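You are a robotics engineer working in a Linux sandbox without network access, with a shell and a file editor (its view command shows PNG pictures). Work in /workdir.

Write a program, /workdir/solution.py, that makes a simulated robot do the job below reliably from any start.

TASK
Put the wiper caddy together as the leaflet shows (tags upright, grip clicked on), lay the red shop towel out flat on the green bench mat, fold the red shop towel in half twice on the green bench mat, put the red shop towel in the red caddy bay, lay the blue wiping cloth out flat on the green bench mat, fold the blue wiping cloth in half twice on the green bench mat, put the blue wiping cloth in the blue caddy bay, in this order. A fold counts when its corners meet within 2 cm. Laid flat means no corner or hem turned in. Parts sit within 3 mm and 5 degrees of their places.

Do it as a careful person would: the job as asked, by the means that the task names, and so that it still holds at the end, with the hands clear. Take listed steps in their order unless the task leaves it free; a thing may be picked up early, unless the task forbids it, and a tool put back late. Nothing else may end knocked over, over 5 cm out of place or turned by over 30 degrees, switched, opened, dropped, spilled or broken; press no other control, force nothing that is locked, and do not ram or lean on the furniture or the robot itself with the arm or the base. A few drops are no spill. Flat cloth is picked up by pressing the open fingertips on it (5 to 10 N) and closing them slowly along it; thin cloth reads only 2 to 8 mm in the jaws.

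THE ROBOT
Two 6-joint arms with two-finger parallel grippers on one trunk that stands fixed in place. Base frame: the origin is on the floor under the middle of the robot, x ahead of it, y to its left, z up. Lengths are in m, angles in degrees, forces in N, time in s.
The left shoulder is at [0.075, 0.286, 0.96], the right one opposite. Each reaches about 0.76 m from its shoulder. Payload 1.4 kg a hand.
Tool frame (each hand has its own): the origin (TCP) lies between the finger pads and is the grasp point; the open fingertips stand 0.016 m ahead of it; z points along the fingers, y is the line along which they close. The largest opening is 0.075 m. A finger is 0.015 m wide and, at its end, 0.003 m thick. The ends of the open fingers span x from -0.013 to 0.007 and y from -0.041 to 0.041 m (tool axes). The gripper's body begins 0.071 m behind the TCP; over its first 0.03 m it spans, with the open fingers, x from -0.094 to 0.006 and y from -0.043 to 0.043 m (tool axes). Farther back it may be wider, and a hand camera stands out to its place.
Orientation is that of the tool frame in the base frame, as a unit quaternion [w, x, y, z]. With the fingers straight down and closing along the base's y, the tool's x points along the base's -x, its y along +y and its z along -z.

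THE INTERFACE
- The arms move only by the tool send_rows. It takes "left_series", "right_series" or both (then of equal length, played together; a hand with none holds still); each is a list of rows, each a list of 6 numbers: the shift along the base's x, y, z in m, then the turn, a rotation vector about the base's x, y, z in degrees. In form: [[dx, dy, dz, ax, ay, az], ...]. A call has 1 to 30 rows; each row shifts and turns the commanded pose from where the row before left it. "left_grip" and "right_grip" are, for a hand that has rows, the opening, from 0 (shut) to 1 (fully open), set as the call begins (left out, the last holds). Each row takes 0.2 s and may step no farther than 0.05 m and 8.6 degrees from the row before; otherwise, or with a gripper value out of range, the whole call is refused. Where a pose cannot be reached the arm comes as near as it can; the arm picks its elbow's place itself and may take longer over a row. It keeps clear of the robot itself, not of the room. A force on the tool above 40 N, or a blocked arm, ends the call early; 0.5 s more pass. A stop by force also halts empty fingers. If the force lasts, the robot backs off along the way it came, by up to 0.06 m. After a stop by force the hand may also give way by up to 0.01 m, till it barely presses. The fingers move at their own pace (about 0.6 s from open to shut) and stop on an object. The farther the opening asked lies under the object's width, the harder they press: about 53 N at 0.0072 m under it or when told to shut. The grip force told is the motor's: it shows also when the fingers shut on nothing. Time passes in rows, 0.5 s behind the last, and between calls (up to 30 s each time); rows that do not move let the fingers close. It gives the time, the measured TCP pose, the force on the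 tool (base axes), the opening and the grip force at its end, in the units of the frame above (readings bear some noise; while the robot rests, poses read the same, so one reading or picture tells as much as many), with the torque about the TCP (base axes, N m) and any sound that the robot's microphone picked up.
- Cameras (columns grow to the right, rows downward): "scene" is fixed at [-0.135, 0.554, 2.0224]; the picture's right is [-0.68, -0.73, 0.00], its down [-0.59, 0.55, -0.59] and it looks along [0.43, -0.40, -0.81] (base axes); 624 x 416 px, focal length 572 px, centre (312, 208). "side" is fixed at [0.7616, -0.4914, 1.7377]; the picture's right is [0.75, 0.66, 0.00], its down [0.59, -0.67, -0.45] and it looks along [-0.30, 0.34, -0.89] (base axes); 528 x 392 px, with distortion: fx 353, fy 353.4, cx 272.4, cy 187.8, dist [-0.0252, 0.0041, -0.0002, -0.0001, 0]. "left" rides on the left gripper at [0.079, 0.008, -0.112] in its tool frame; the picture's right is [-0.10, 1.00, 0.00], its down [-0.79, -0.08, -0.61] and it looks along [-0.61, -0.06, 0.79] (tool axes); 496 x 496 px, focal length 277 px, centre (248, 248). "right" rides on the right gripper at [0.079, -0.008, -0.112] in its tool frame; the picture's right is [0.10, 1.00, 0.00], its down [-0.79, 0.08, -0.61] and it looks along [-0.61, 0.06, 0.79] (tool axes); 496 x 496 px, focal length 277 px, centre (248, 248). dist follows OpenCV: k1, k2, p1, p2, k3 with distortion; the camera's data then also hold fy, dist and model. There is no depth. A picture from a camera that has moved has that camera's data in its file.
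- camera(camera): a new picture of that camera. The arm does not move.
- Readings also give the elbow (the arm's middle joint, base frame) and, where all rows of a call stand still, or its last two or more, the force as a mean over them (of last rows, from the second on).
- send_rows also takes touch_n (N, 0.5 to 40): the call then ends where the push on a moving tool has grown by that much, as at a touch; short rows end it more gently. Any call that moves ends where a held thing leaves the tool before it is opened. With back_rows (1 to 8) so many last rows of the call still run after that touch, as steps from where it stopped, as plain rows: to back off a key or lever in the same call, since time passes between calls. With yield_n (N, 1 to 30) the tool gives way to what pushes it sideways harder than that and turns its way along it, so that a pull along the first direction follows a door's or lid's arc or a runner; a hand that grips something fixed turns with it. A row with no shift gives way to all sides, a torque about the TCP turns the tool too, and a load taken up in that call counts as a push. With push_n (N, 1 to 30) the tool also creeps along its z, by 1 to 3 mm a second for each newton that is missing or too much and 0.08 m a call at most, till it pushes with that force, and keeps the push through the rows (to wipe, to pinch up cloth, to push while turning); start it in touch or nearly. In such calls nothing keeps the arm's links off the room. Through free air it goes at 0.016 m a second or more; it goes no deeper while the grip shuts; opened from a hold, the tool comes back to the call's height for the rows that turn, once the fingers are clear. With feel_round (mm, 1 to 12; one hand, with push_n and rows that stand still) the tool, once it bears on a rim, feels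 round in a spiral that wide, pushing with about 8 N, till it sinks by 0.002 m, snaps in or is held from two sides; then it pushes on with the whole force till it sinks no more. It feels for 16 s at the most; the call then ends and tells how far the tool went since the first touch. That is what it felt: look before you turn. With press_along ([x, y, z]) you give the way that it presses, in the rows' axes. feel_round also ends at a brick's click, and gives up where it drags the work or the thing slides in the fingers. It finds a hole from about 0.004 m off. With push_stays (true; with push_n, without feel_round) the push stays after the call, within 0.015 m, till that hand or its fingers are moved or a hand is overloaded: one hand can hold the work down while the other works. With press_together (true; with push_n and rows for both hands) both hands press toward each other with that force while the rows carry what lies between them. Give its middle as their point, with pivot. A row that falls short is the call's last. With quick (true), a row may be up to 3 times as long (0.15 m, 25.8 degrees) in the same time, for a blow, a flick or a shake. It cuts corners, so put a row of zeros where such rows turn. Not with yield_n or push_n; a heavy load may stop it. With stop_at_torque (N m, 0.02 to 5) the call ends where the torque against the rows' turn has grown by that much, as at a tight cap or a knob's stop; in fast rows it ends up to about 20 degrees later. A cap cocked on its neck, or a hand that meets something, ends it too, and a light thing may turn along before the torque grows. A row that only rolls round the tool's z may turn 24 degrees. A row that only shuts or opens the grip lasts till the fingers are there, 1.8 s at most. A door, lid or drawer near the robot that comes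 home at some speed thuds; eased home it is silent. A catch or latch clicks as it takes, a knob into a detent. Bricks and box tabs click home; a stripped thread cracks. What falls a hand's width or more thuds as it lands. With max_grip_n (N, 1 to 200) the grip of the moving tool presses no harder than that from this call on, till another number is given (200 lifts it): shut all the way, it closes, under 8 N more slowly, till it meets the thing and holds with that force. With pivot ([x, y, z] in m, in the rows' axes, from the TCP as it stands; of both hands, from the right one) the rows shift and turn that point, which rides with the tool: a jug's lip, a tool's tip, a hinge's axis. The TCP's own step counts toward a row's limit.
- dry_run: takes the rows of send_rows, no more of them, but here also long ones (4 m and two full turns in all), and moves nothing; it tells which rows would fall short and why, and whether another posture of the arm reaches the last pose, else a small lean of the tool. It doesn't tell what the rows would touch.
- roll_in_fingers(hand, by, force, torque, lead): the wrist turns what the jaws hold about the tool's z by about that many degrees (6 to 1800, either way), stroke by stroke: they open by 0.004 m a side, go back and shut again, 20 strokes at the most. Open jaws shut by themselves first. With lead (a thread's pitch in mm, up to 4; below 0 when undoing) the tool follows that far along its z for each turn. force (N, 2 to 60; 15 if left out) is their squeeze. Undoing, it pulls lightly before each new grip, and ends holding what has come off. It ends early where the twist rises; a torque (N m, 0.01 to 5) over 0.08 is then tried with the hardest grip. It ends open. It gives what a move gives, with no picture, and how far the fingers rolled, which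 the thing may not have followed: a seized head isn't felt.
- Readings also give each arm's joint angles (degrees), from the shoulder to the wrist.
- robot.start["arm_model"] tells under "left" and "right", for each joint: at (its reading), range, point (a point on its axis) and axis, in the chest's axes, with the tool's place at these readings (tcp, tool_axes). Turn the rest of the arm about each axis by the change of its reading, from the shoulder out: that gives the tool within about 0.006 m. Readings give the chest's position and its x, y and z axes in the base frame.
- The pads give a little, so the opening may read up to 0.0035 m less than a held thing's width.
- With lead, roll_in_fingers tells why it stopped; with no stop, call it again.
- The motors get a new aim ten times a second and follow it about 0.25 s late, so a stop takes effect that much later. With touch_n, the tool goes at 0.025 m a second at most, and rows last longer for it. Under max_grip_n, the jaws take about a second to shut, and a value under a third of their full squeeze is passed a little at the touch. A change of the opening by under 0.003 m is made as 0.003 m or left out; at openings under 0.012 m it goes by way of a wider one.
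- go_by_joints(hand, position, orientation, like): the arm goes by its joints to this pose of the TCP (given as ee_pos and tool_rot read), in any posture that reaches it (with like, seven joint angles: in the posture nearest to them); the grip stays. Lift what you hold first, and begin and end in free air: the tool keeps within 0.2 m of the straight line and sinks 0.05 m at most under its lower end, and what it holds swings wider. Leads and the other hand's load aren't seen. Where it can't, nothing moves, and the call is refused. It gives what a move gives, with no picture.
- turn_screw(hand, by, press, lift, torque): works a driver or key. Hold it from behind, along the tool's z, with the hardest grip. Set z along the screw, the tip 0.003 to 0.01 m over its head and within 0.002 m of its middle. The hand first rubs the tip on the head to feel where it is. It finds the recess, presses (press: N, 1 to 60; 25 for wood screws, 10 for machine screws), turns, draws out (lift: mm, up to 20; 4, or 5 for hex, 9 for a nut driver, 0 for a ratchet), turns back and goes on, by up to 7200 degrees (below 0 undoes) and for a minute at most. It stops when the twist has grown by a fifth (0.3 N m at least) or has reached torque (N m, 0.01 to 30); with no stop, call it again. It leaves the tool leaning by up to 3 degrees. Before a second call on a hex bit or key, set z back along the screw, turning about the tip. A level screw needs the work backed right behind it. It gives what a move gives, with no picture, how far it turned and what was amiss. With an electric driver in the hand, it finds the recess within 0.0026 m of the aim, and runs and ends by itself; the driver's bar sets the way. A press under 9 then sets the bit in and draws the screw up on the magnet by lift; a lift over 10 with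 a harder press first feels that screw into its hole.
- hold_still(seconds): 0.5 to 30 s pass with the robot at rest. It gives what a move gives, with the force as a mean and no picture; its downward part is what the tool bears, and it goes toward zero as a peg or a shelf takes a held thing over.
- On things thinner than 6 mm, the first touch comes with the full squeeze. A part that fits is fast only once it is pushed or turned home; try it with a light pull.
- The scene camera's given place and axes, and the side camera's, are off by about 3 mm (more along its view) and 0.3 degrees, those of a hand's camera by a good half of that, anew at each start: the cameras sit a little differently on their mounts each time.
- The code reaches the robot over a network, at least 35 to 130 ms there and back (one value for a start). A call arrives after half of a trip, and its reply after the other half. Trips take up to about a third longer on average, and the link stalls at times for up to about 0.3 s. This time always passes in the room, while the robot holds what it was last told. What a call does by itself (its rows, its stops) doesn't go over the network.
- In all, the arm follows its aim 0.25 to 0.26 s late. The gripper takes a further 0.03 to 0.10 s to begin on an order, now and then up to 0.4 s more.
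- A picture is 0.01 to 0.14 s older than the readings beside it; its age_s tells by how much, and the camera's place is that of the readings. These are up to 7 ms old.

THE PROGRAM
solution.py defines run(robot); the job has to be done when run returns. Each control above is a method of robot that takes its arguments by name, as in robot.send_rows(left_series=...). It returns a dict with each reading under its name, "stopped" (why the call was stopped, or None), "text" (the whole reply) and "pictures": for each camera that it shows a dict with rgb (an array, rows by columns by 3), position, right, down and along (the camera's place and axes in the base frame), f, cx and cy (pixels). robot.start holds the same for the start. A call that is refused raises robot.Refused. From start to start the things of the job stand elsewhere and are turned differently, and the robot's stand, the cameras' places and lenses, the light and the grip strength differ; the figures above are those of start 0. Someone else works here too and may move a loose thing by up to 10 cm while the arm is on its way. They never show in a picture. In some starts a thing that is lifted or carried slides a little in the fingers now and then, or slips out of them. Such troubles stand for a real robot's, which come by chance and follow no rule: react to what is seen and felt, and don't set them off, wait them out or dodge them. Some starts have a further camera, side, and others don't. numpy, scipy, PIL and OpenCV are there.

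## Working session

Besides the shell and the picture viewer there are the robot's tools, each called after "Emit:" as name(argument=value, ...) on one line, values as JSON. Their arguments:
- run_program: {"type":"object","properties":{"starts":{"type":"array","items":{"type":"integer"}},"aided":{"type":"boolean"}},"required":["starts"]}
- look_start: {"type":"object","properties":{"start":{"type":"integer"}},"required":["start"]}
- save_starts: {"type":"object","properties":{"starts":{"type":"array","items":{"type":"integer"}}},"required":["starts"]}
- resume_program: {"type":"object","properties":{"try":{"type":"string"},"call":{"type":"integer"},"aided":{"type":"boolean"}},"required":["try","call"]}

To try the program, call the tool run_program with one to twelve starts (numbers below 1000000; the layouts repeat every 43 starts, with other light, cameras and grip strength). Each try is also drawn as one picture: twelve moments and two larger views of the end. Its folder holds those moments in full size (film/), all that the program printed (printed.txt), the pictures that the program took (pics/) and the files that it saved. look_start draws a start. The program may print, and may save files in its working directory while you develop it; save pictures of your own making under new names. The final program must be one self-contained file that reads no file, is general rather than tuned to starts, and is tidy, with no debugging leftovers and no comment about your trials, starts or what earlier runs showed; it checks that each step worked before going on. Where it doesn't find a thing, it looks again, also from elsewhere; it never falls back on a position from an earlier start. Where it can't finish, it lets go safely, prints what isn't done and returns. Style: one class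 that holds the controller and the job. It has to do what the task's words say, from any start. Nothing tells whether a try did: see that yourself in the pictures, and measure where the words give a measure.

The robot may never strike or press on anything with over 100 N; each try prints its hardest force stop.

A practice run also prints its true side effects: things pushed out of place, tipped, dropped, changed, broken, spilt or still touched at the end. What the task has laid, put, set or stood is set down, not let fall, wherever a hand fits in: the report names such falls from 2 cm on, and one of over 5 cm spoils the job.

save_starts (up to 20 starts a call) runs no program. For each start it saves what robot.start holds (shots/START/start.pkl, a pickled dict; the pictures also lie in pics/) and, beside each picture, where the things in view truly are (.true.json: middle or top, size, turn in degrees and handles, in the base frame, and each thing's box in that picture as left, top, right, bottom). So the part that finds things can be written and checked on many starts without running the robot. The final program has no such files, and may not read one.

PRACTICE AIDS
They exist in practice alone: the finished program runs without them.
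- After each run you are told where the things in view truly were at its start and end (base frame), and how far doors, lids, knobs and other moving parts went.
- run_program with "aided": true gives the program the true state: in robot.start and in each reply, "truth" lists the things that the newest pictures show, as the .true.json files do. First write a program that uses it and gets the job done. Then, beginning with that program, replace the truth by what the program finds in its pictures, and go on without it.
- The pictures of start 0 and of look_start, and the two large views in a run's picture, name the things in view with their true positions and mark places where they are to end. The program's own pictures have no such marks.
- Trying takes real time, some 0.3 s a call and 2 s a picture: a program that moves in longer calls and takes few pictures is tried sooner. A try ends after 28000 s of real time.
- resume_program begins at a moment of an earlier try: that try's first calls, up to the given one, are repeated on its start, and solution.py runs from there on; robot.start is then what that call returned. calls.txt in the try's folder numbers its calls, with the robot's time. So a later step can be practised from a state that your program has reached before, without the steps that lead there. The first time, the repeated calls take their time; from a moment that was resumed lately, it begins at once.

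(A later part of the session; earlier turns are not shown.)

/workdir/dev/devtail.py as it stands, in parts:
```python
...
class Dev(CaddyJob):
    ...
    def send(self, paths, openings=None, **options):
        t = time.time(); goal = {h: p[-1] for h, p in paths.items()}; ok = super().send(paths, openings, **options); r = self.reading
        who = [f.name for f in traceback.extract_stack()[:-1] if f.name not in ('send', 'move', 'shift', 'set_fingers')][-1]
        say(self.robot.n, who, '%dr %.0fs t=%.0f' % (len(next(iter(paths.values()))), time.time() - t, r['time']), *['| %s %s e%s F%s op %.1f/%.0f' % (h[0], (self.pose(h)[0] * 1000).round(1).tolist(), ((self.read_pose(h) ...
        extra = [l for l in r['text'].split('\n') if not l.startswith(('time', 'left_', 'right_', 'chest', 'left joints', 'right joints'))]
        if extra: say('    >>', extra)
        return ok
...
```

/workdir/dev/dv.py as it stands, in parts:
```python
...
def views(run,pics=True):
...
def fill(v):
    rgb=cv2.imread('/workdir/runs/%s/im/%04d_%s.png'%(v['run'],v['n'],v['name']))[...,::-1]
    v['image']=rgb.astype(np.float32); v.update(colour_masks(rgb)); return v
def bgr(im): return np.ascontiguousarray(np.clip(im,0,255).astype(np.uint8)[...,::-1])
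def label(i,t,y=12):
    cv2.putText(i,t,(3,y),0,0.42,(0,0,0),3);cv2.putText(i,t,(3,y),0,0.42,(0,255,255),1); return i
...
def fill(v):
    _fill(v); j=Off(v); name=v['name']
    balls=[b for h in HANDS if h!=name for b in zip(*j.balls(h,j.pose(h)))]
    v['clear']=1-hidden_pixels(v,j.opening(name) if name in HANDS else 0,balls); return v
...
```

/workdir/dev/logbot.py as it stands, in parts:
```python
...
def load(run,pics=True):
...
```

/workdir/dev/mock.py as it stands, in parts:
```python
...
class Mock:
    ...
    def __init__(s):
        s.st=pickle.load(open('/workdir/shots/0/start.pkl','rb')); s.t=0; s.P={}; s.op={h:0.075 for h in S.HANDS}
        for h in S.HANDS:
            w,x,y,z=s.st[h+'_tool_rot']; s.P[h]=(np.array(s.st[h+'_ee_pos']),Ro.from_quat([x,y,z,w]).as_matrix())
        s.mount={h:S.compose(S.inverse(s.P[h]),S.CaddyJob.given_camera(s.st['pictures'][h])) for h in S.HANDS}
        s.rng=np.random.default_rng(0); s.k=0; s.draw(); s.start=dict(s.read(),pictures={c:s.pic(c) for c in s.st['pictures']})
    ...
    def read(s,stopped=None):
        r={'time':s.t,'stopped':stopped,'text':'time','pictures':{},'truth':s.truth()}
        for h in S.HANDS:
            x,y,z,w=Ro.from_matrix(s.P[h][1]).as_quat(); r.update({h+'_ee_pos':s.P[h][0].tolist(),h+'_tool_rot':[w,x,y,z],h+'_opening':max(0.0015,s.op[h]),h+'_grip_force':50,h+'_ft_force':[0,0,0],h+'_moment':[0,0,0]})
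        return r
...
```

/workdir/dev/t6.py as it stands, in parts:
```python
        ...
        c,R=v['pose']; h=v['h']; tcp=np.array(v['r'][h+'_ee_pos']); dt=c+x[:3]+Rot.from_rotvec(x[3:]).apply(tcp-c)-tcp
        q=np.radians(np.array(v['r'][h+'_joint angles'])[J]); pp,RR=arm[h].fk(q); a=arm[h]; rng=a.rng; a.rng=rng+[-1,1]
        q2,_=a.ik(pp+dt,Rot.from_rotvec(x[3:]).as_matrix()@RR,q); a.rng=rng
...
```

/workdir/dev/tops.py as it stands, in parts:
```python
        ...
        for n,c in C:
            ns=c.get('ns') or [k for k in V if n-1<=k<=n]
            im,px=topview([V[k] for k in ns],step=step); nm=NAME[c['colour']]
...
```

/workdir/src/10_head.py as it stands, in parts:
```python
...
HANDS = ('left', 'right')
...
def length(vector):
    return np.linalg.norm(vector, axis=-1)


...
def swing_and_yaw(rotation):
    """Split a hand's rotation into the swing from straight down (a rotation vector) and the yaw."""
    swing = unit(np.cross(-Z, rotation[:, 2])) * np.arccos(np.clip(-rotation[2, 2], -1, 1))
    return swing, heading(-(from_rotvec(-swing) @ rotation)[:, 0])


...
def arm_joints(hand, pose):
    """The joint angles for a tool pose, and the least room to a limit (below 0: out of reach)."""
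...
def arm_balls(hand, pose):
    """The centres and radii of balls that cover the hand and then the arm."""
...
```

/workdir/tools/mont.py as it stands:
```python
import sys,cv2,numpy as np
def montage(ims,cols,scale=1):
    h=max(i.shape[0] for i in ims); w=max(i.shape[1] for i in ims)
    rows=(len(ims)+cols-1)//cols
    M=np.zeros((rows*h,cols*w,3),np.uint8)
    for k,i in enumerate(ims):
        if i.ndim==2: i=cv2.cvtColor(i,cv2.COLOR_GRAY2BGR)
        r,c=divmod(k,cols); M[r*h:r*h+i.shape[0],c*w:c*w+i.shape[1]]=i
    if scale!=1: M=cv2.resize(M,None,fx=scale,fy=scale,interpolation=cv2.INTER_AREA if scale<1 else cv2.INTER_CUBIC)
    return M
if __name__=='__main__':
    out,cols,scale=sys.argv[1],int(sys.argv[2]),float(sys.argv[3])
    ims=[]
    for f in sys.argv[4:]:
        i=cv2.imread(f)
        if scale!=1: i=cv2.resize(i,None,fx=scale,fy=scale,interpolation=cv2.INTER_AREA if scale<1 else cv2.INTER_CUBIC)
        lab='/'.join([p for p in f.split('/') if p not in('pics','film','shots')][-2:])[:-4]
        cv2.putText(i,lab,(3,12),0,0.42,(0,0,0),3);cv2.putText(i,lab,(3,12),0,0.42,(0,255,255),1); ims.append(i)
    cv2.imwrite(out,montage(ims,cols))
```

View /workdir/v/a.png

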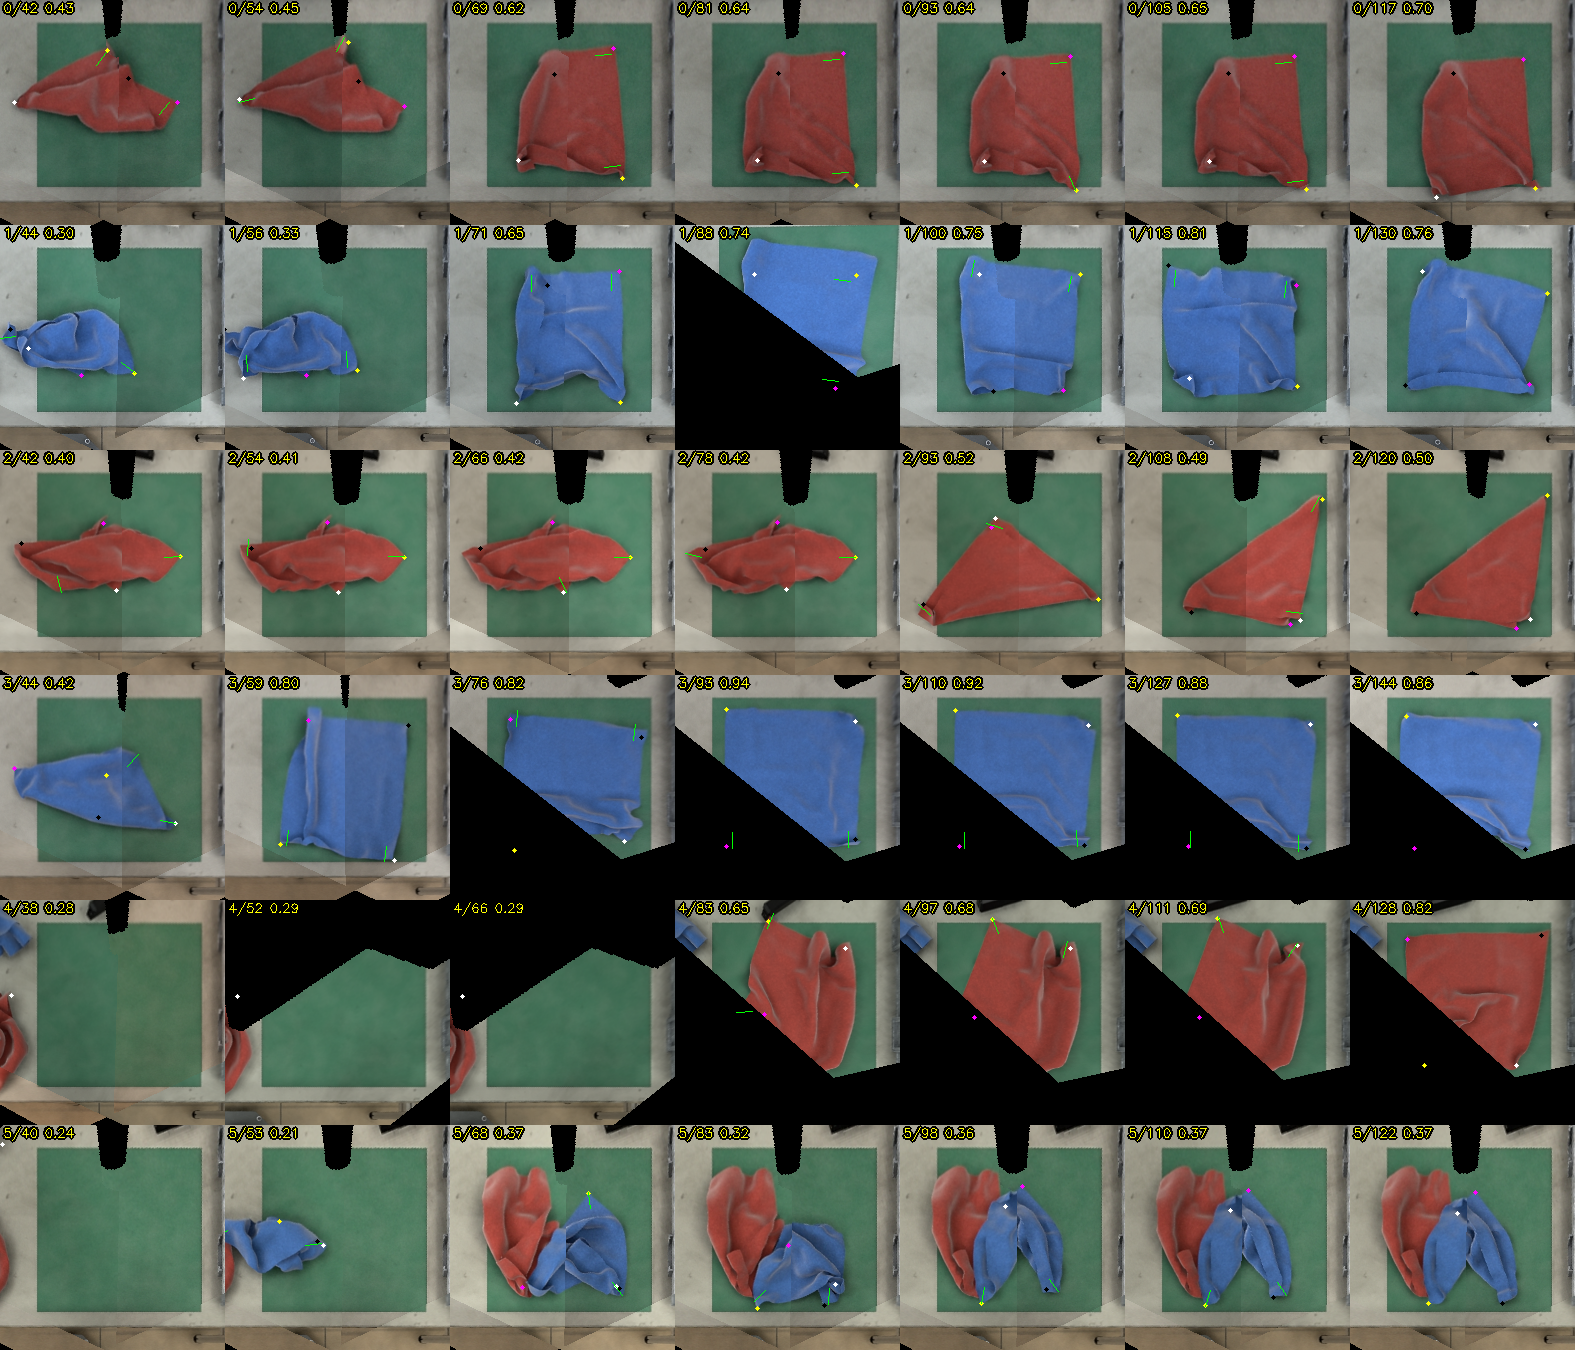

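```bash
cd /workdir && for s in 0 6 7 8; do grep -h -B4 "MISSED" runs/008_start$s/dev.txt | grep "move_on\|pinch 1r\|pinch 2r" | head -6 | cut -c1-200; done; grep -h -A1 "STOP" runs/008_start*/dev.txt | grep -v touch_n | cut -c1-250 | sort | uniq -c | sort -rn | head -8
python3 - <<'E'
import sys; sys.path.insert(0,'/workdir/dev')
from dv import *
ims=[]
for s in (0,6,7,3,9):
    V=views('008_start%d'%s,False); k=0
    for n,v in V.items():
        if 'tool' in v and v['tool'][0][2]<0.08 and n>55 and k<8:
            fill(v); k+=1; ims.append(label(cv2.resize(bgr(v['image'])[120:300,158:338],(200,200)),'%d/%d %s %.1f'%(s,n,v['name'][0],v['hands'][v['name']][1]*1000)))
cv2.imwrite('/workdir/v/a.png',montage(ims,8))
E
```

```text
44 move_on 4r 5s t=66 | l [93.5, 36.2, 24.2] e[2.2, -1.2, 14.5] F[-0.8, 0.4, 6.1] op 31.9/0 | r [-13.0, -95.8, 17.5] e[0.5, -0.1, 8.7] F[-3.0, -2.1, 7.6] op 31.9/0  
45 pinch 1r 20s t=72 | l [94.1, 35.0, 24.5] e[2.7, -2.5, 15.0] F[-0.4, 0.2, 4.1] op 0.0/41 | r [-8.8, -93.3, 18.0] e[4.7, 2.2, 9.1] F[-2.1, -1.4, 5.8] op 1.8/18  
46 pinch 2r 6s t=73 | l [89.3, 38.2, 43.3] e[-2.2, 0.5, -6.5] F[1.9, -1.9, -0.8] op 0.0/41 | r [-16.2, -96.3, 46.6] e[-3.1, -0.5, -2.3] F[0.7, 0.1, -1.0] op 1.8/19  STOP stopped in row 2 (left hand): 
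72 pinch 1r 4s t=114 | l [-137.7, -92.3, 27.0] e[-0.7, -0.7, 0.7] F[0.8, 0.8, 5.4] op 2.4/53 | r [96.2, -52.9, 33.0] e[0.0, 0.4, 0.3] F[-0.7, -0.6, -0.4] op 0.0/41  
73 pinch 2r 4s t=115 | l [-139.8, -88.7, 59.9] e[-2.2, 1.9, -6.6] F[1.5, -1.4, -0.6] op 2.2/53 | r [94.4, -52.4, 69.8] e[-0.7, 1.5, -2.4] F[0.6, 1.4, 0.9] op 0.0/41  
84 pinch 1r 6s t=131 | l [-136.2, -96.4, 23.5] e[-1.0, -2.3, 13.9] F[-0.2, -0.8, 3.2] op 2.0/53 | r [85.5, -76.9, 16.5] e[0.4, -1.4, 5.7] F[-0.4, -1.5, 0.9] op 0.0/41  
78 pinch 1r 14s t=134 | l [-116.4, -92.4, 19.7] e[1.0, -1.5, 8.5] F[1.4, -0.7, 1.9] op 3.2/6 | r [112.2, -127.1, 23.4] e[3.1, 0.9, 12.5] F[0.6, -0.4, 2.4] op 0.0/41  
79 pinch 2r 4s t=135 | l [-116.6, -90.4, 30.5] e[1.2, 0.5, -20.6] F[2.4, -3.2, -1.5] op 2.2/54 | r [107.1, -129.2, 32.9] e[-2.2, -0.9, -18.1] F[0.1, 0.4, -1.5] op 0.0/42  STOP None
90 pinch 1r 1s t=152 | l [-123.3, -93.2, 152.0] e[-0.7, -3.8, 0.6] F[-0.1, -0.3, -0.3] op 0.0/42 | r [101.8, -129.2, 169.2] e[0.7, -0.1, -1.1] F[0.2, 0.2, -0.7] op 0.0/41  
91 pinch 2r 1s t=152 | l [-124.0, -92.6, 158.0] e[-1.2, -4.0, -33.0] F[-1.1, 0.0, -0.2] op 0.0/42 | r [101.4, -129.5, 189.1] e[0.7, -0.2, -20.9] F[-1.8, -0.2, -1.9] op 0.0/42  STOP None
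102 pinch 1r 1s t=165 | l [-121.7, -91.3, 174.7] e[-0.4, 0.7, -3.0] F[-0.1, 0.1, 0.7] op 0.0/41 | r [101.7, -127.4, 164.1] e[-0.5, -0.3, -1.3] F[0.7, 0.1, -0.1] op 0.0/41  
103 pinch 2r 1s t=166 | l [-123.5, -88.7, 211.8] e[-1.1, 1.4, -5.2] F[2.3, -3.5, 0.3] op 0.0/41 | r [100.6, -127.4, 201.4] e[0.3, 0.5, -3.3] F[2.7, 1.2, 0.3] op 0.0/41  
46 move_on 4r 4s t=68 | l [-56.7, 5.5, 21.6] e[2.9, -1.8, 15.3] F[-4.0, 3.5, 10.0] op 32.0/0 | r [57.6, -88.2, 21.2] e[2.0, 1.7, 11.7] F[-2.6, -0.9, 4.3] op 32.0/1  
47 pinch 1r 6s t=70 | l [-55.4, 1.4, 21.8] e[4.1, -5.9, 15.7] F[-1.8, 1.5, 6.5] op 0.0/41 | r [56.2, -87.6, 21.2] e[0.6, 2.4, 11.7] F[-1.0, -0.3, 3.2] op 2.0/53  
48 pinch 2r 3s t=71 | l [-60.4, 7.0, 44.1] e[-0.9, -0.3, -2.6] F[-0.9, 1.1, -1.3] op 0.0/41 | r [53.0, -89.1, 45.8] e[-2.5, 0.9, -3.8] F[2.4, 1.5, -1.4] op 2.0/53  
58 move_on 4r 4s t=83 | l [11.2, 180.7, 19.7] e[2.2, -1.8, 11.9] F[-1.3, -0.7, 9.3] op 32.0/0 | r [-50.0, -7.0, 22.1] e[2.5, 2.0, 13.2] F[-1.2, -1.7, 6.4] op 32.0/0  
59 pinch 1r 8s t=84 | l [10.7, 182.1, 19.9] e[1.8, -0.2, 12.2] F[-1.0, -0.1, 7.5] op 1.8/53 | r [-44.3, -5.9, 22.5] e[8.4, 2.8, 13.8] F[0.4, -1.9, 3.6] op 0.0/41  
60 pinch 2r 4s t=85 | l [7.7, 183.8, 46.2] e[-1.4, 1.4, -1.8] F[0.1, 0.1, 0.1] op 1.8/53 | r [-51.9, -11.5, 44.6] e[0.9, -2.7, -4.5] F[0.6, -0.2, -0.5] op 0.0/41  
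59 move_on 4r 2s t=84 | l [-137.6, 110.9, 70.3] e[1.1, 2.8, 63.6] F[-0.4, 1.8, 0.8] op 31.9/0 | r [-118.6, -128.1, 53.9] e[1.8, -4.5, 44.3] F[0.5, -0.3, 0.2] op 31.9/0  STOP None
60 pinch 1r 1s t=85 | l [-138.0, 111.5, 69.1] e[-0.2, 0.8, -1.3] F[0.4, 0.5, 0.8] op 0.0/42 | r [-118.5, -127.6, 53.9] e[-0.4, -2.3, 0.7] F[-0.5, 0.6, 0.2] op 0.0/42  
61 pinch 2r 1s t=86 | l [-138.6, 112.4, 106.7] e[-0.2, 2.2, -3.8] F[-0.1, -0.5, -1.2] op 0.0/42 | r [-120.2, -128.1, 92.6] e[-2.0, -2.7, -0.6] F[0.4, -0.1, -1.7] op 0.0/42  
71 move_on 4r 2s t=98 | l [-131.8, 111.6, 66.2] e[12.9, 4.4, 53.5] F[-0.2, -0.3, -0.5] op 31.9/0 | r [-116.9, -124.2, 54.9] e[4.1, -0.1, 43.9] F[-0.3, -0.6, 0.0] op 31.9/0  STOP None
72 pinch 1r 1s t=99 | l [-132.5, 112.7, 64.9] e[-0.7, 1.1, -1.3] F[0.3, -0.3, 0.7] op 0.0/42 | r [-116.9, -124.1, 54.7] e[1.8, -0.2, 1.1] F[-0.2, -0.4, 0.1] op 0.0/42  
73 pinch 2r 1s t=100 | l [-134.3, 114.2, 101.9] e[-2.6, 2.7, -4.4] F[0.3, -0.2, -0.7] op 0.0/42 | r [-119.2, -125.9, 92.4] e[-0.3, -2.0, -1.1] F[-1.0, -0.6, -0.3] op 0.0/41  
     75 --
     20     >> ["stopped in row 2 (left hand): the force on the tool changed by as much as was asked; the commanded pose now lies on the row's line, as far along as the tool got"]
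      6     >> ["stopped in row 2 (right hand): the force on the tool changed by as much as was asked; the commanded pose now lies on the row's line, as far along as the tool got"]
      4     >> ['stopped in row 2 (left hand): the held thing left the tool; the commanded pose is now the measured one']
      4     >> ["left hand out of reach, approached as far as the arm can: row 1 (row 1: the arm would meet the robot's body; short by 0.016 m and 0.0 degrees)"]
      3     >> ['stopped in row 2 (right hand): the held thing left the tool; the commanded pose is now the measured one']
      3     >> ["left hand out of reach, approached as far as the arm can: row 1 (row 1: the arm would meet the robot's body; short by 0.014 m and 0.0 degrees)"]
      2     >> ["left hand out of reach, approached as far as the arm can: row 13 (row 13: the arm would meet the robot's body; short by 0.005 m and 1.0 degrees)"]
```

View /workdir/v/a.png

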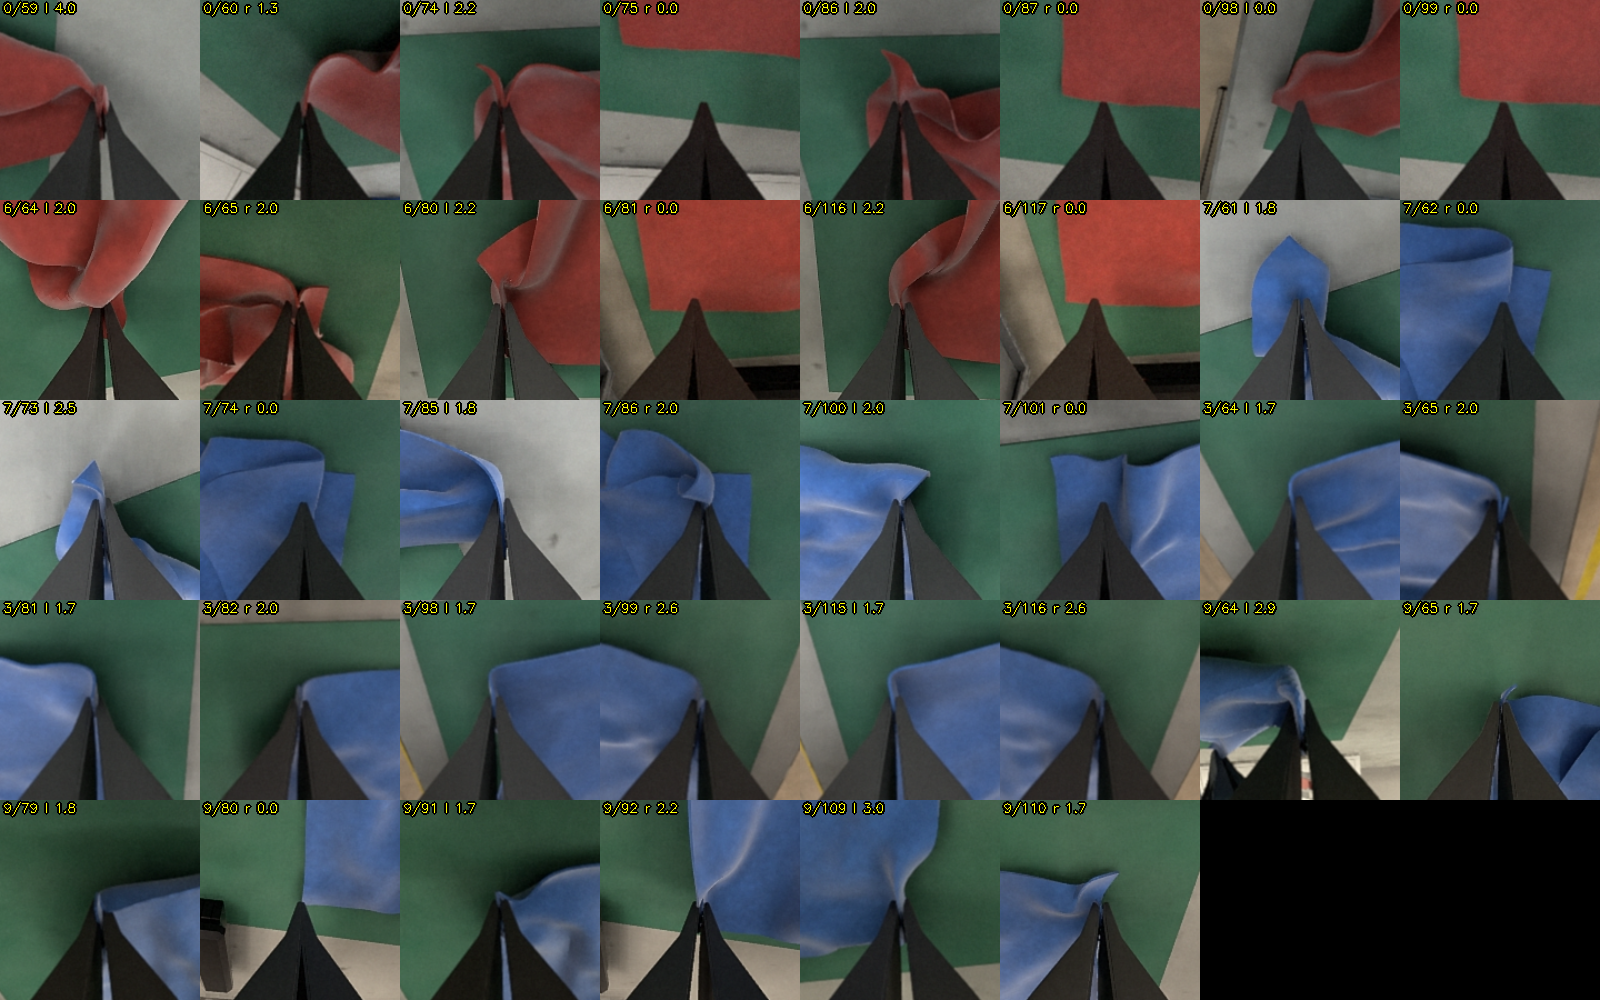

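```bash
cd /workdir && python3 - <<'E'
import sys,re; sys.path.insert(0,'/workdir/dev')
from dv import *
def P(r,h):
    w,x,y,z=r[h+'_tool_rot']; return np.array(r[h+'_ee_pos']),Rotation.from_quat([x,y,z,w]).as_matrix()
for s in range(12):
    last=None
    for n,name,kw,r,dt in load('/workdir/runs/008_start%d'%s,False):
        if 'left_ee_pos' not in r: continue
        for l in r['text'].split('\n'):
            if l.startswith(('time','left_','right_','chest','left joints','right joints')) or 'as was asked' in l or 'left the tool' in l or name=='start': continue
            h='left' if 'left' in l[:30] else 'right'
            (a,ra),(b,rb)=[arm_balls(k,P(r,k)) for k in HANDS]; D=length(a[:,None]-b[None])-ra[:,None]-rb[None]
            p=P(r,h); sw,yaw=swing_and_yaw(p[1]); c,rr=arm_balls(h,p)
            msg=re.sub(r'.*\(row \d+: ','',l)[:75]
            if (h,msg[:25])==last: continue
            last=(h,msg[:25])
            print(s,n,h[0],p[0].round(3),'yaw %.0f sw'%yaw,np.degrees(sw[:2]).round(0),'gap %.3f'%D.min(),'xmin %.3f'%(c[:11,0]-rr[:11]).min(),np.round(r[h+'_joint angles'] if h+'_joint angles' in r else np.degrees(arm_joints(h,p)[0])).astype(int),msg)
E
```

```text
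0 70 l [ 0.318 -0.091  0.865] yaw 10 sw [-6. -7.] gap -0.012 xmin 0.205 [52 43  0 72 56 92 63] the arm would meet the other arm; short by 0.004 m and 3.0 degrees)
0 71 r [ 0.519 -0.056  0.776] yaw 3 sw [ 2. -9.] gap 0.009 xmin 0.402 [27 71  0 38 61 92 24] the right forearm leant on something, up to 13 N
0 71 r [ 0.519 -0.056  0.776] yaw 3 sw [ 2. -9.] gap 0.009 xmin 0.402 [27 71  0 38 61 92 24] stops so far: 1, the hardest at 40 N
0 71 l [ 0.283 -0.108  0.768] yaw 5 sw [-3.  1.] gap 0.009 xmin 0.187 [56 57  0 69 52 87 60] stopped in row 13 (left hand): the force on the tool passed its limit at 40
0 72 l [ 0.283 -0.109  0.769] yaw 5 sw [-4.  1.] gap 0.009 xmin 0.186 [56 57  0 69 52 87 60] the left forearm leant on something, up to 7 N
0 72 r [ 0.519 -0.056  0.777] yaw 3 sw [ 2. -9.] gap 0.009 xmin 0.402 [27 71  0 38 61 92 24] stops so far: 1, the hardest at 40 N
0 73 l [ 0.281 -0.105  0.802] yaw 5 sw [-6. -1.] gap 0.026 xmin 0.181 [56 50  0 75 50 87 60] the left forearm leant on something, up to 4 N
0 73 r [ 0.518 -0.055  0.813] yaw 3 sw [  4. -12.] gap 0.026 xmin 0.395 [27 62  0 47 58 92 24] stops so far: 1, the hardest at 40 N
0 78 l [ 0.282 -0.106  0.803] yaw 4 sw [-6. -1.] gap 0.027 xmin 0.181 [56 50  0 74 50 87 60] the arm would meet the other arm; short by 0.013 m and 0.0 degrees)
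0 78 r [ 0.518 -0.054  0.826] yaw 3 sw [  4. -12.] gap 0.027 xmin 0.395 [27 62  0 45 60 92 24] stops so far: 1, the hardest at 40 N
0 82 r [ 0.509 -0.077  0.868] yaw 4 sw [  5. -14.] gap 0.027 xmin 0.384 [25 52  0 54 59 91 21] the arm would meet the other arm; short by 0.023 m and 1.0 degrees)
0 82 l [ 0.279 -0.107  0.844] yaw 7 sw [-5. -3.] gap 0.027 xmin 0.175 [57 46  0 71 57 90 64] the left forearm leant on something, up to 9 N
0 82 r [ 0.509 -0.077  0.868] yaw 4 sw [  5. -14.] gap 0.027 xmin 0.384 [25 52  0 54 59 91 21] stops so far: 1, the hardest at 40 N
0 90 l [ 0.283 -0.111  0.794] yaw 7 sw [-4. -1.] gap 0.027 xmin 0.181 [56 53  0 70 53 89 63] the arm would meet the other arm; short by 0.011 m and 0.0 degrees)
0 90 r [ 0.504 -0.081  0.804] yaw 4 sw [ 3. -7.] gap 0.027 xmin 0.390 [25 62  0 50 60 91 21] stops so far: 1, the hardest at 40 N
0 94 r [ 0.498 -0.082  0.917] yaw 2 sw [ 10. -22.] gap 0.013 xmin 0.361 [24 37  0 71 48 90 22] the arm would meet the other arm; short by 0.014 m and 4.0 degrees)
0 94 r [ 0.498 -0.082  0.917] yaw 2 sw [ 10. -22.] gap 0.013 xmin 0.361 [24 37  0 71 48 90 22] stops so far: 1, the hardest at 40 N
0 102 l [ 0.257 -0.119  0.791] yaw -64 sw [-12.  -5.] gap 0.010 xmin 0.192 [64 49  0 78 40 89  1] the arm would meet the other arm; short by 0.012 m and 0.0 degrees)
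0 102 r [ 0.504 -0.083  0.807] yaw 2 sw [ 2. -8.] gap 0.010 xmin 0.389 [24 61  0 52 59 91 23] stops so far: 1, the hardest at 40 N
0 106 r [ 0.501 -0.082  0.919] yaw 4 sw [ 10. -25.] gap 0.005 xmin 0.361 [25 34  0 75 44 91 21] stops so far: 2, the hardest at 40 N
0 106 l [ 0.265 -0.114  0.934] yaw 8 sw [-16.  -9.] gap 0.005 xmin 0.150 [58 30  0 79 53 89 66] stopped in row 12 (left hand): the arm was blocked (arm near the other arm)
0 107 r [ 0.503 -0.083  0.761] yaw 4 sw [ 3. -9.] gap 0.030 xmin 0.388 [24 63  0 58 50 91 20] stops so far: 2, the hardest at 40 N
0 114 l [ 0.267 -0.118  0.806] yaw 8 sw [-3. -2.] gap 0.022 xmin 0.165 [59 52  0 70 55 90 66] the arm would meet the other arm; short by 0.004 m and 0.0 degrees)
0 114 r [ 0.502 -0.085  0.81 ] yaw 4 sw [ 3. -8.] gap 0.022 xmin 0.387 [24 59  0 54 58 91 20] stops so far: 2, the hardest at 40 N
1 89 r [ 0.514 -0.117  0.855] yaw -5 sw [ -1. -10.] gap 0.008 xmin 0.396 [21 56  0 50 65 95 26] the arm would meet the other arm; short by 0.008 m and 3.0 degrees)
1 97 l [ 0.311 -0.106  0.824] yaw -3 sw [ -8. -21.] gap -0.001 xmin 0.175 [ 59  41   0  85  36 104  54] the arm would meet the other arm; short by 0.029 m and 0.0 degrees)
1 97 r [ 0.516 -0.093  0.836] yaw -6 sw [ 0. -8.] gap -0.001 xmin 0.402 [23 63  0 40 69 93 29] the arm would meet the other arm; short by 0.01 m and 0.0 degrees)
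2 109 l [ 0.314 -0.1    0.807] yaw -13 sw [-3. -1.] gap 0.017 xmin 0.216 [54 59  0 56 62 89 41] the left forearm leant on something, up to 10 N
2 110 r [ 0.529 -0.139  0.763] yaw 57 sw [ 2. -5.] gap 0.020 xmin 0.455 [ 22  67   0  50  58  90 -35] the right forearm leant on something, up to 13 N
2 117 l [ 0.303 -0.104  0.79 ] yaw -14 sw [-2.  0.] gap 0.020 xmin 0.206 [55 61  0 56 62 89 41] the arm would meet the other arm; short by 0.005 m and 0.0 degrees)
6 60 l [0.506 0.084 0.838] yaw -13 sw [ -3. -12.] gap 0.021 xmin 0.387 [26 55  0 55 58 92 12] the arm would meet the other arm; short by 0.025 m and 1.0 degrees)
6 63 r [0.32  0.116 0.763] yaw -13 sw [ -7. -30.] gap 0.010 xmin 0.175 [ 63  56   0  74  43 119  74] the arm would meet the other arm; short by 0.004 m and 0.0 degrees)
6 76 r [ 0.522 -0.133  0.934] yaw -12 sw [  1. -19.] gap 0.013 xmin 0.390 [19 42  0 57 62 95 31] stops so far: 1
6 76 l [ 0.312 -0.071  0.937] yaw -82 sw [-11.  -6.] gap 0.013 xmin 0.253 [ 58  39   0  61  68  89 -24] stopped in row 13 (left hand): the arm was blocked (arm near the other arm)
6 77 r [ 0.537 -0.13   0.76 ] yaw -14 sw [ -2. -10.] gap 0.018 xmin 0.421 [19 66  0 52 53 95 32] stops so far: 1
6 79 l [ 0.314 -0.084  0.773] yaw -85 sw [1. 2.] gap 0.015 xmin 0.262 [ 59  65   0  52  64  89 -27] the arm would meet the other arm; short by 0.004 m and 0.0 degrees)
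6 79 r [ 0.533 -0.132  0.77 ] yaw -14 sw [-3. -9.] gap 0.015 xmin 0.418 [19 65  0 51 56 95 32] stops so far: 1
6 84 l [ 0.313 -0.082  0.77 ] yaw -86 sw [1. 1.] gap 0.015 xmin 0.261 [ 59  65   0  52  64  89 -27] the arm would meet the other arm; short by 0.017 m and 0.0 degrees)
6 84 r [ 0.533 -0.132  0.779] yaw -14 sw [-2. -8.] gap 0.015 xmin 0.420 [18 66  0 49 58 95 32] stops so far: 1
6 88 r [ 0.527 -0.133  0.912] yaw -14 sw [  1. -18.] gap 0.015 xmin 0.398 [19 46  0 56 61 95 32] the arm would meet the other arm; short by 0.005 m and 1.0 degrees)
6 88 r [ 0.527 -0.133  0.912] yaw -14 sw [  1. -18.] gap 0.015 xmin 0.398 [19 46  0 56 61 95 32] stops so far: 1
6 89 r [ 0.527 -0.133  0.907] yaw -15 sw [  0. -17.] gap 0.024 xmin 0.399 [19 46  0 56 61 95 33] the arm would meet the other arm; short by 0.009 m and 1.0 degrees)
6 89 r [ 0.527 -0.133  0.907] yaw -15 sw [  0. -17.] gap 0.024 xmin 0.399 [19 46  0 56 61 95 33] stops so far: 1
6 91 l [ 0.306 -0.086  0.899] yaw -81 sw [-7. -3.] gap 0.028 xmin 0.252 [ 59  47   0  56  69  89 -22] the arm would meet the other arm; short by 0.015 m and 0.0 degrees)
6 91 r [ 0.527 -0.134  0.926] yaw -15 sw [  0. -18.] gap 0.028 xmin 0.399 [19 46  0 52 65 95 32] stops so far: 1
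6 96 l [ 0.306 -0.085  0.902] yaw -81 sw [-7. -3.] gap 0.026 xmin 0.251 [ 59  47   0  55  70  89 -22] the arm would meet the other arm; short by 0.01 m and 0.0 degrees)
6 96 r [ 0.526 -0.133  0.943] yaw -14 sw [  0. -18.] gap 0.026 xmin 0.397 [19 46  0 47 69 95 32] stops so far: 1
6 100 l [ 0.308 -0.084  0.925] yaw -82 sw [-9. -5.] gap -0.001 xmin 0.251 [ 59  44   0  56  70  89 -22] the arm would meet the other arm; short by 0.014 m and 2.0 degrees)
6 100 r [ 0.527 -0.132  0.908] yaw -14 sw [  0. -17.] gap -0.001 xmin 0.398 [19 46  0 56 61 95 32] the arm would meet the other arm; short by 0.011 m and 1.0 degrees)
6 100 r [ 0.527 -0.132  0.908] yaw -14 sw [  0. -17.] gap -0.001 xmin 0.398 [19 46  0 56 61 95 32] stops so far: 1
6 101 l [ 0.309 -0.085  0.918] yaw -82 sw [-9. -4.] gap 0.001 xmin 0.253 [ 59  44   0  56  70  89 -23] the arm would meet the other arm; short by 0.009 m and 1.0 degrees)
6 101 r [ 0.528 -0.131  0.902] yaw -14 sw [  0. -17.] gap 0.001 xmin 0.400 [19 47  0 56 60 95 32] the arm would meet the other arm; short by 0.008 m and 0.0 degrees)
6 101 r [ 0.528 -0.131  0.902] yaw -14 sw [  0. -17.] gap 0.001 xmin 0.400 [19 47  0 56 60 95 32] stops so far: 1
6 112 r [ 0.525 -0.136  0.901] yaw -14 sw [ -0. -16.] gap 0.033 xmin 0.398 [18 47  0 56 61 95 32] the arm would meet the other arm; short by 0.032 m and 4.0 degrees)
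6 112 r [ 0.525 -0.136  0.901] yaw -14 sw [ -0. -16.] gap 0.033 xmin 0.398 [18 47  0 56 61 95 32] stops so far: 1
6 115 l [ 0.306 -0.086  0.774] yaw -82 sw [2. 2.] gap 0.017 xmin 0.256 [ 59  67   0  49  67  89 -22] the arm would meet the other arm; short by 0.014 m and 0.0 degrees)
6 115 r [ 0.524 -0.137  0.78 ] yaw -14 sw [-3. -8.] gap 0.017 xmin 0.411 [18 63  0 54 57 96 32] stops so far: 1
6 120 l [ 0.306 -0.088  0.799] yaw -82 sw [1. 2.] gap 0.026 xmin 0.257 [ 59  65   0  47  70  89 -22] the arm would meet the other arm; short by 0.031 m and 2.0 degrees)
6 120 r [ 0.526 -0.135  0.841] yaw -14 sw [ -2. -11.] gap 0.026 xmin 0.408 [19 56  0 53 62 96 33] stops so far: 1
8 59 l [0.229 0.046 0.813] yaw -112 sw [-3. -2.] gap 0.027 xmin 0.147 [ 63  21   0 120  36  90 -50] the arm would meet the robot's body; short by 0.014 m and 0.0 degrees)
9 75 r [ 0.534 -0.058  0.894] yaw 6 sw [  3. -24.] gap 0.019 xmin 0.394 [28 50  0 52 54 98 21] the arm would meet the other arm; short by 0.029 m and 4.0 degrees)
9 83 l [ 0.302 -0.073  0.817] yaw 1 sw [  2. -19.] gap 0.026 xmin 0.169 [ 59  42   0  83  46 107  59] the arm would meet the other arm; short by 0.024 m and 0.0 degrees)
9 87 r [ 0.533 -0.056  0.898] yaw 9 sw [  5. -26.] gap 0.014 xmin 0.391 [28 47  0 58 49 98 17] the arm would meet the other arm; short by 0.027 m and 3.0 degrees)
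9 90 l [ 0.304 -0.082  0.781] yaw 5 sw [  4. -19.] gap 0.020 xmin 0.171 [ 59  48   0  81  44 108  63] the arm would meet the other arm; short by 0.004 m and 0.0 degrees)
9 108 r [0.322 0.119 0.762] yaw -1 sw [  1. -12.] gap 0.012 xmin 0.200 [57 60  0 64 49 99 58] the arm would meet the other arm; short by 0.014 m and 0.0 degrees)
10 35 l [0.239 0.26  0.769] yaw 114 sw [-10.   2.] gap 0.492 xmin 0.159 [-10   7   0 158  18  80 104] the arm would meet the robot's body; short by 0.008 m and 0.0 degrees)
10 79 r [0.223 0.266 0.785] yaw 126 sw [29. 14.] gap 0.031 xmin 0.150 [ 71  70   0  41  45  68 -50] the arm would meet the robot's body; short by 0.015 m and 0.0 degrees)
10 104 r [0.179 0.236 0.875] yaw 109 sw [34. 17.] gap 0.021 xmin 0.127 [ 72  48   0  64  38  64 -30] stops so far: 1
10 104 r [0.179 0.236 0.875] yaw 109 sw [34. 17.] gap 0.021 xmin 0.127 [ 72  48   0  64  38  64 -30] stopped in row 22 (right hand): the arm was blocked (arm near the robot's b
10 105 r [0.179 0.238 0.875] yaw 109 sw [34. 17.] gap 0.020 xmin 0.127 [ 72  48   0  64  38  64 -30] the arm would meet the robot's body; short by 0.01 m and 1.0 degrees)
10 105 r [0.179 0.238 0.875] yaw 109 sw [34. 17.] gap 0.020 xmin 0.127 [ 72  48   0  64  38  64 -30] stops so far: 1
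11 54 r [ 0.27  -0.23   0.786] yaw 30 sw [  6. -18.] gap 0.013 xmin 0.150 [ 20   2   0 153   6  90 -10] the arm would meet the robot's body; short by 0.016 m and 0.0 degrees)
11 61 l [ 0.273 -0.227  0.819] yaw -18 sw [-10. -27.] gap 0.002 xmin 0.133 [ 71  67   0  39  55 112  50] the arm would meet the robot's body; short by 0.011 m and 0.0 degrees)
```

```bash
cd /workdir && python3 - <<'E'
import re
s=open('dev/tops.py').read()
s=s.replace("ns=c.get('ns') or [k for k in V if n-1<=k<=n]","ns=c.get('ns') or [k for k in V if n-5<=k<=n and 'tool' in V[k] and V[k]['tool'][0][2]>0.15]")
open('dev/tops.py','w').write(s)
E
python3 dev/tops.py 008 0.00115 4 3 9
```

```text
(no output)
```

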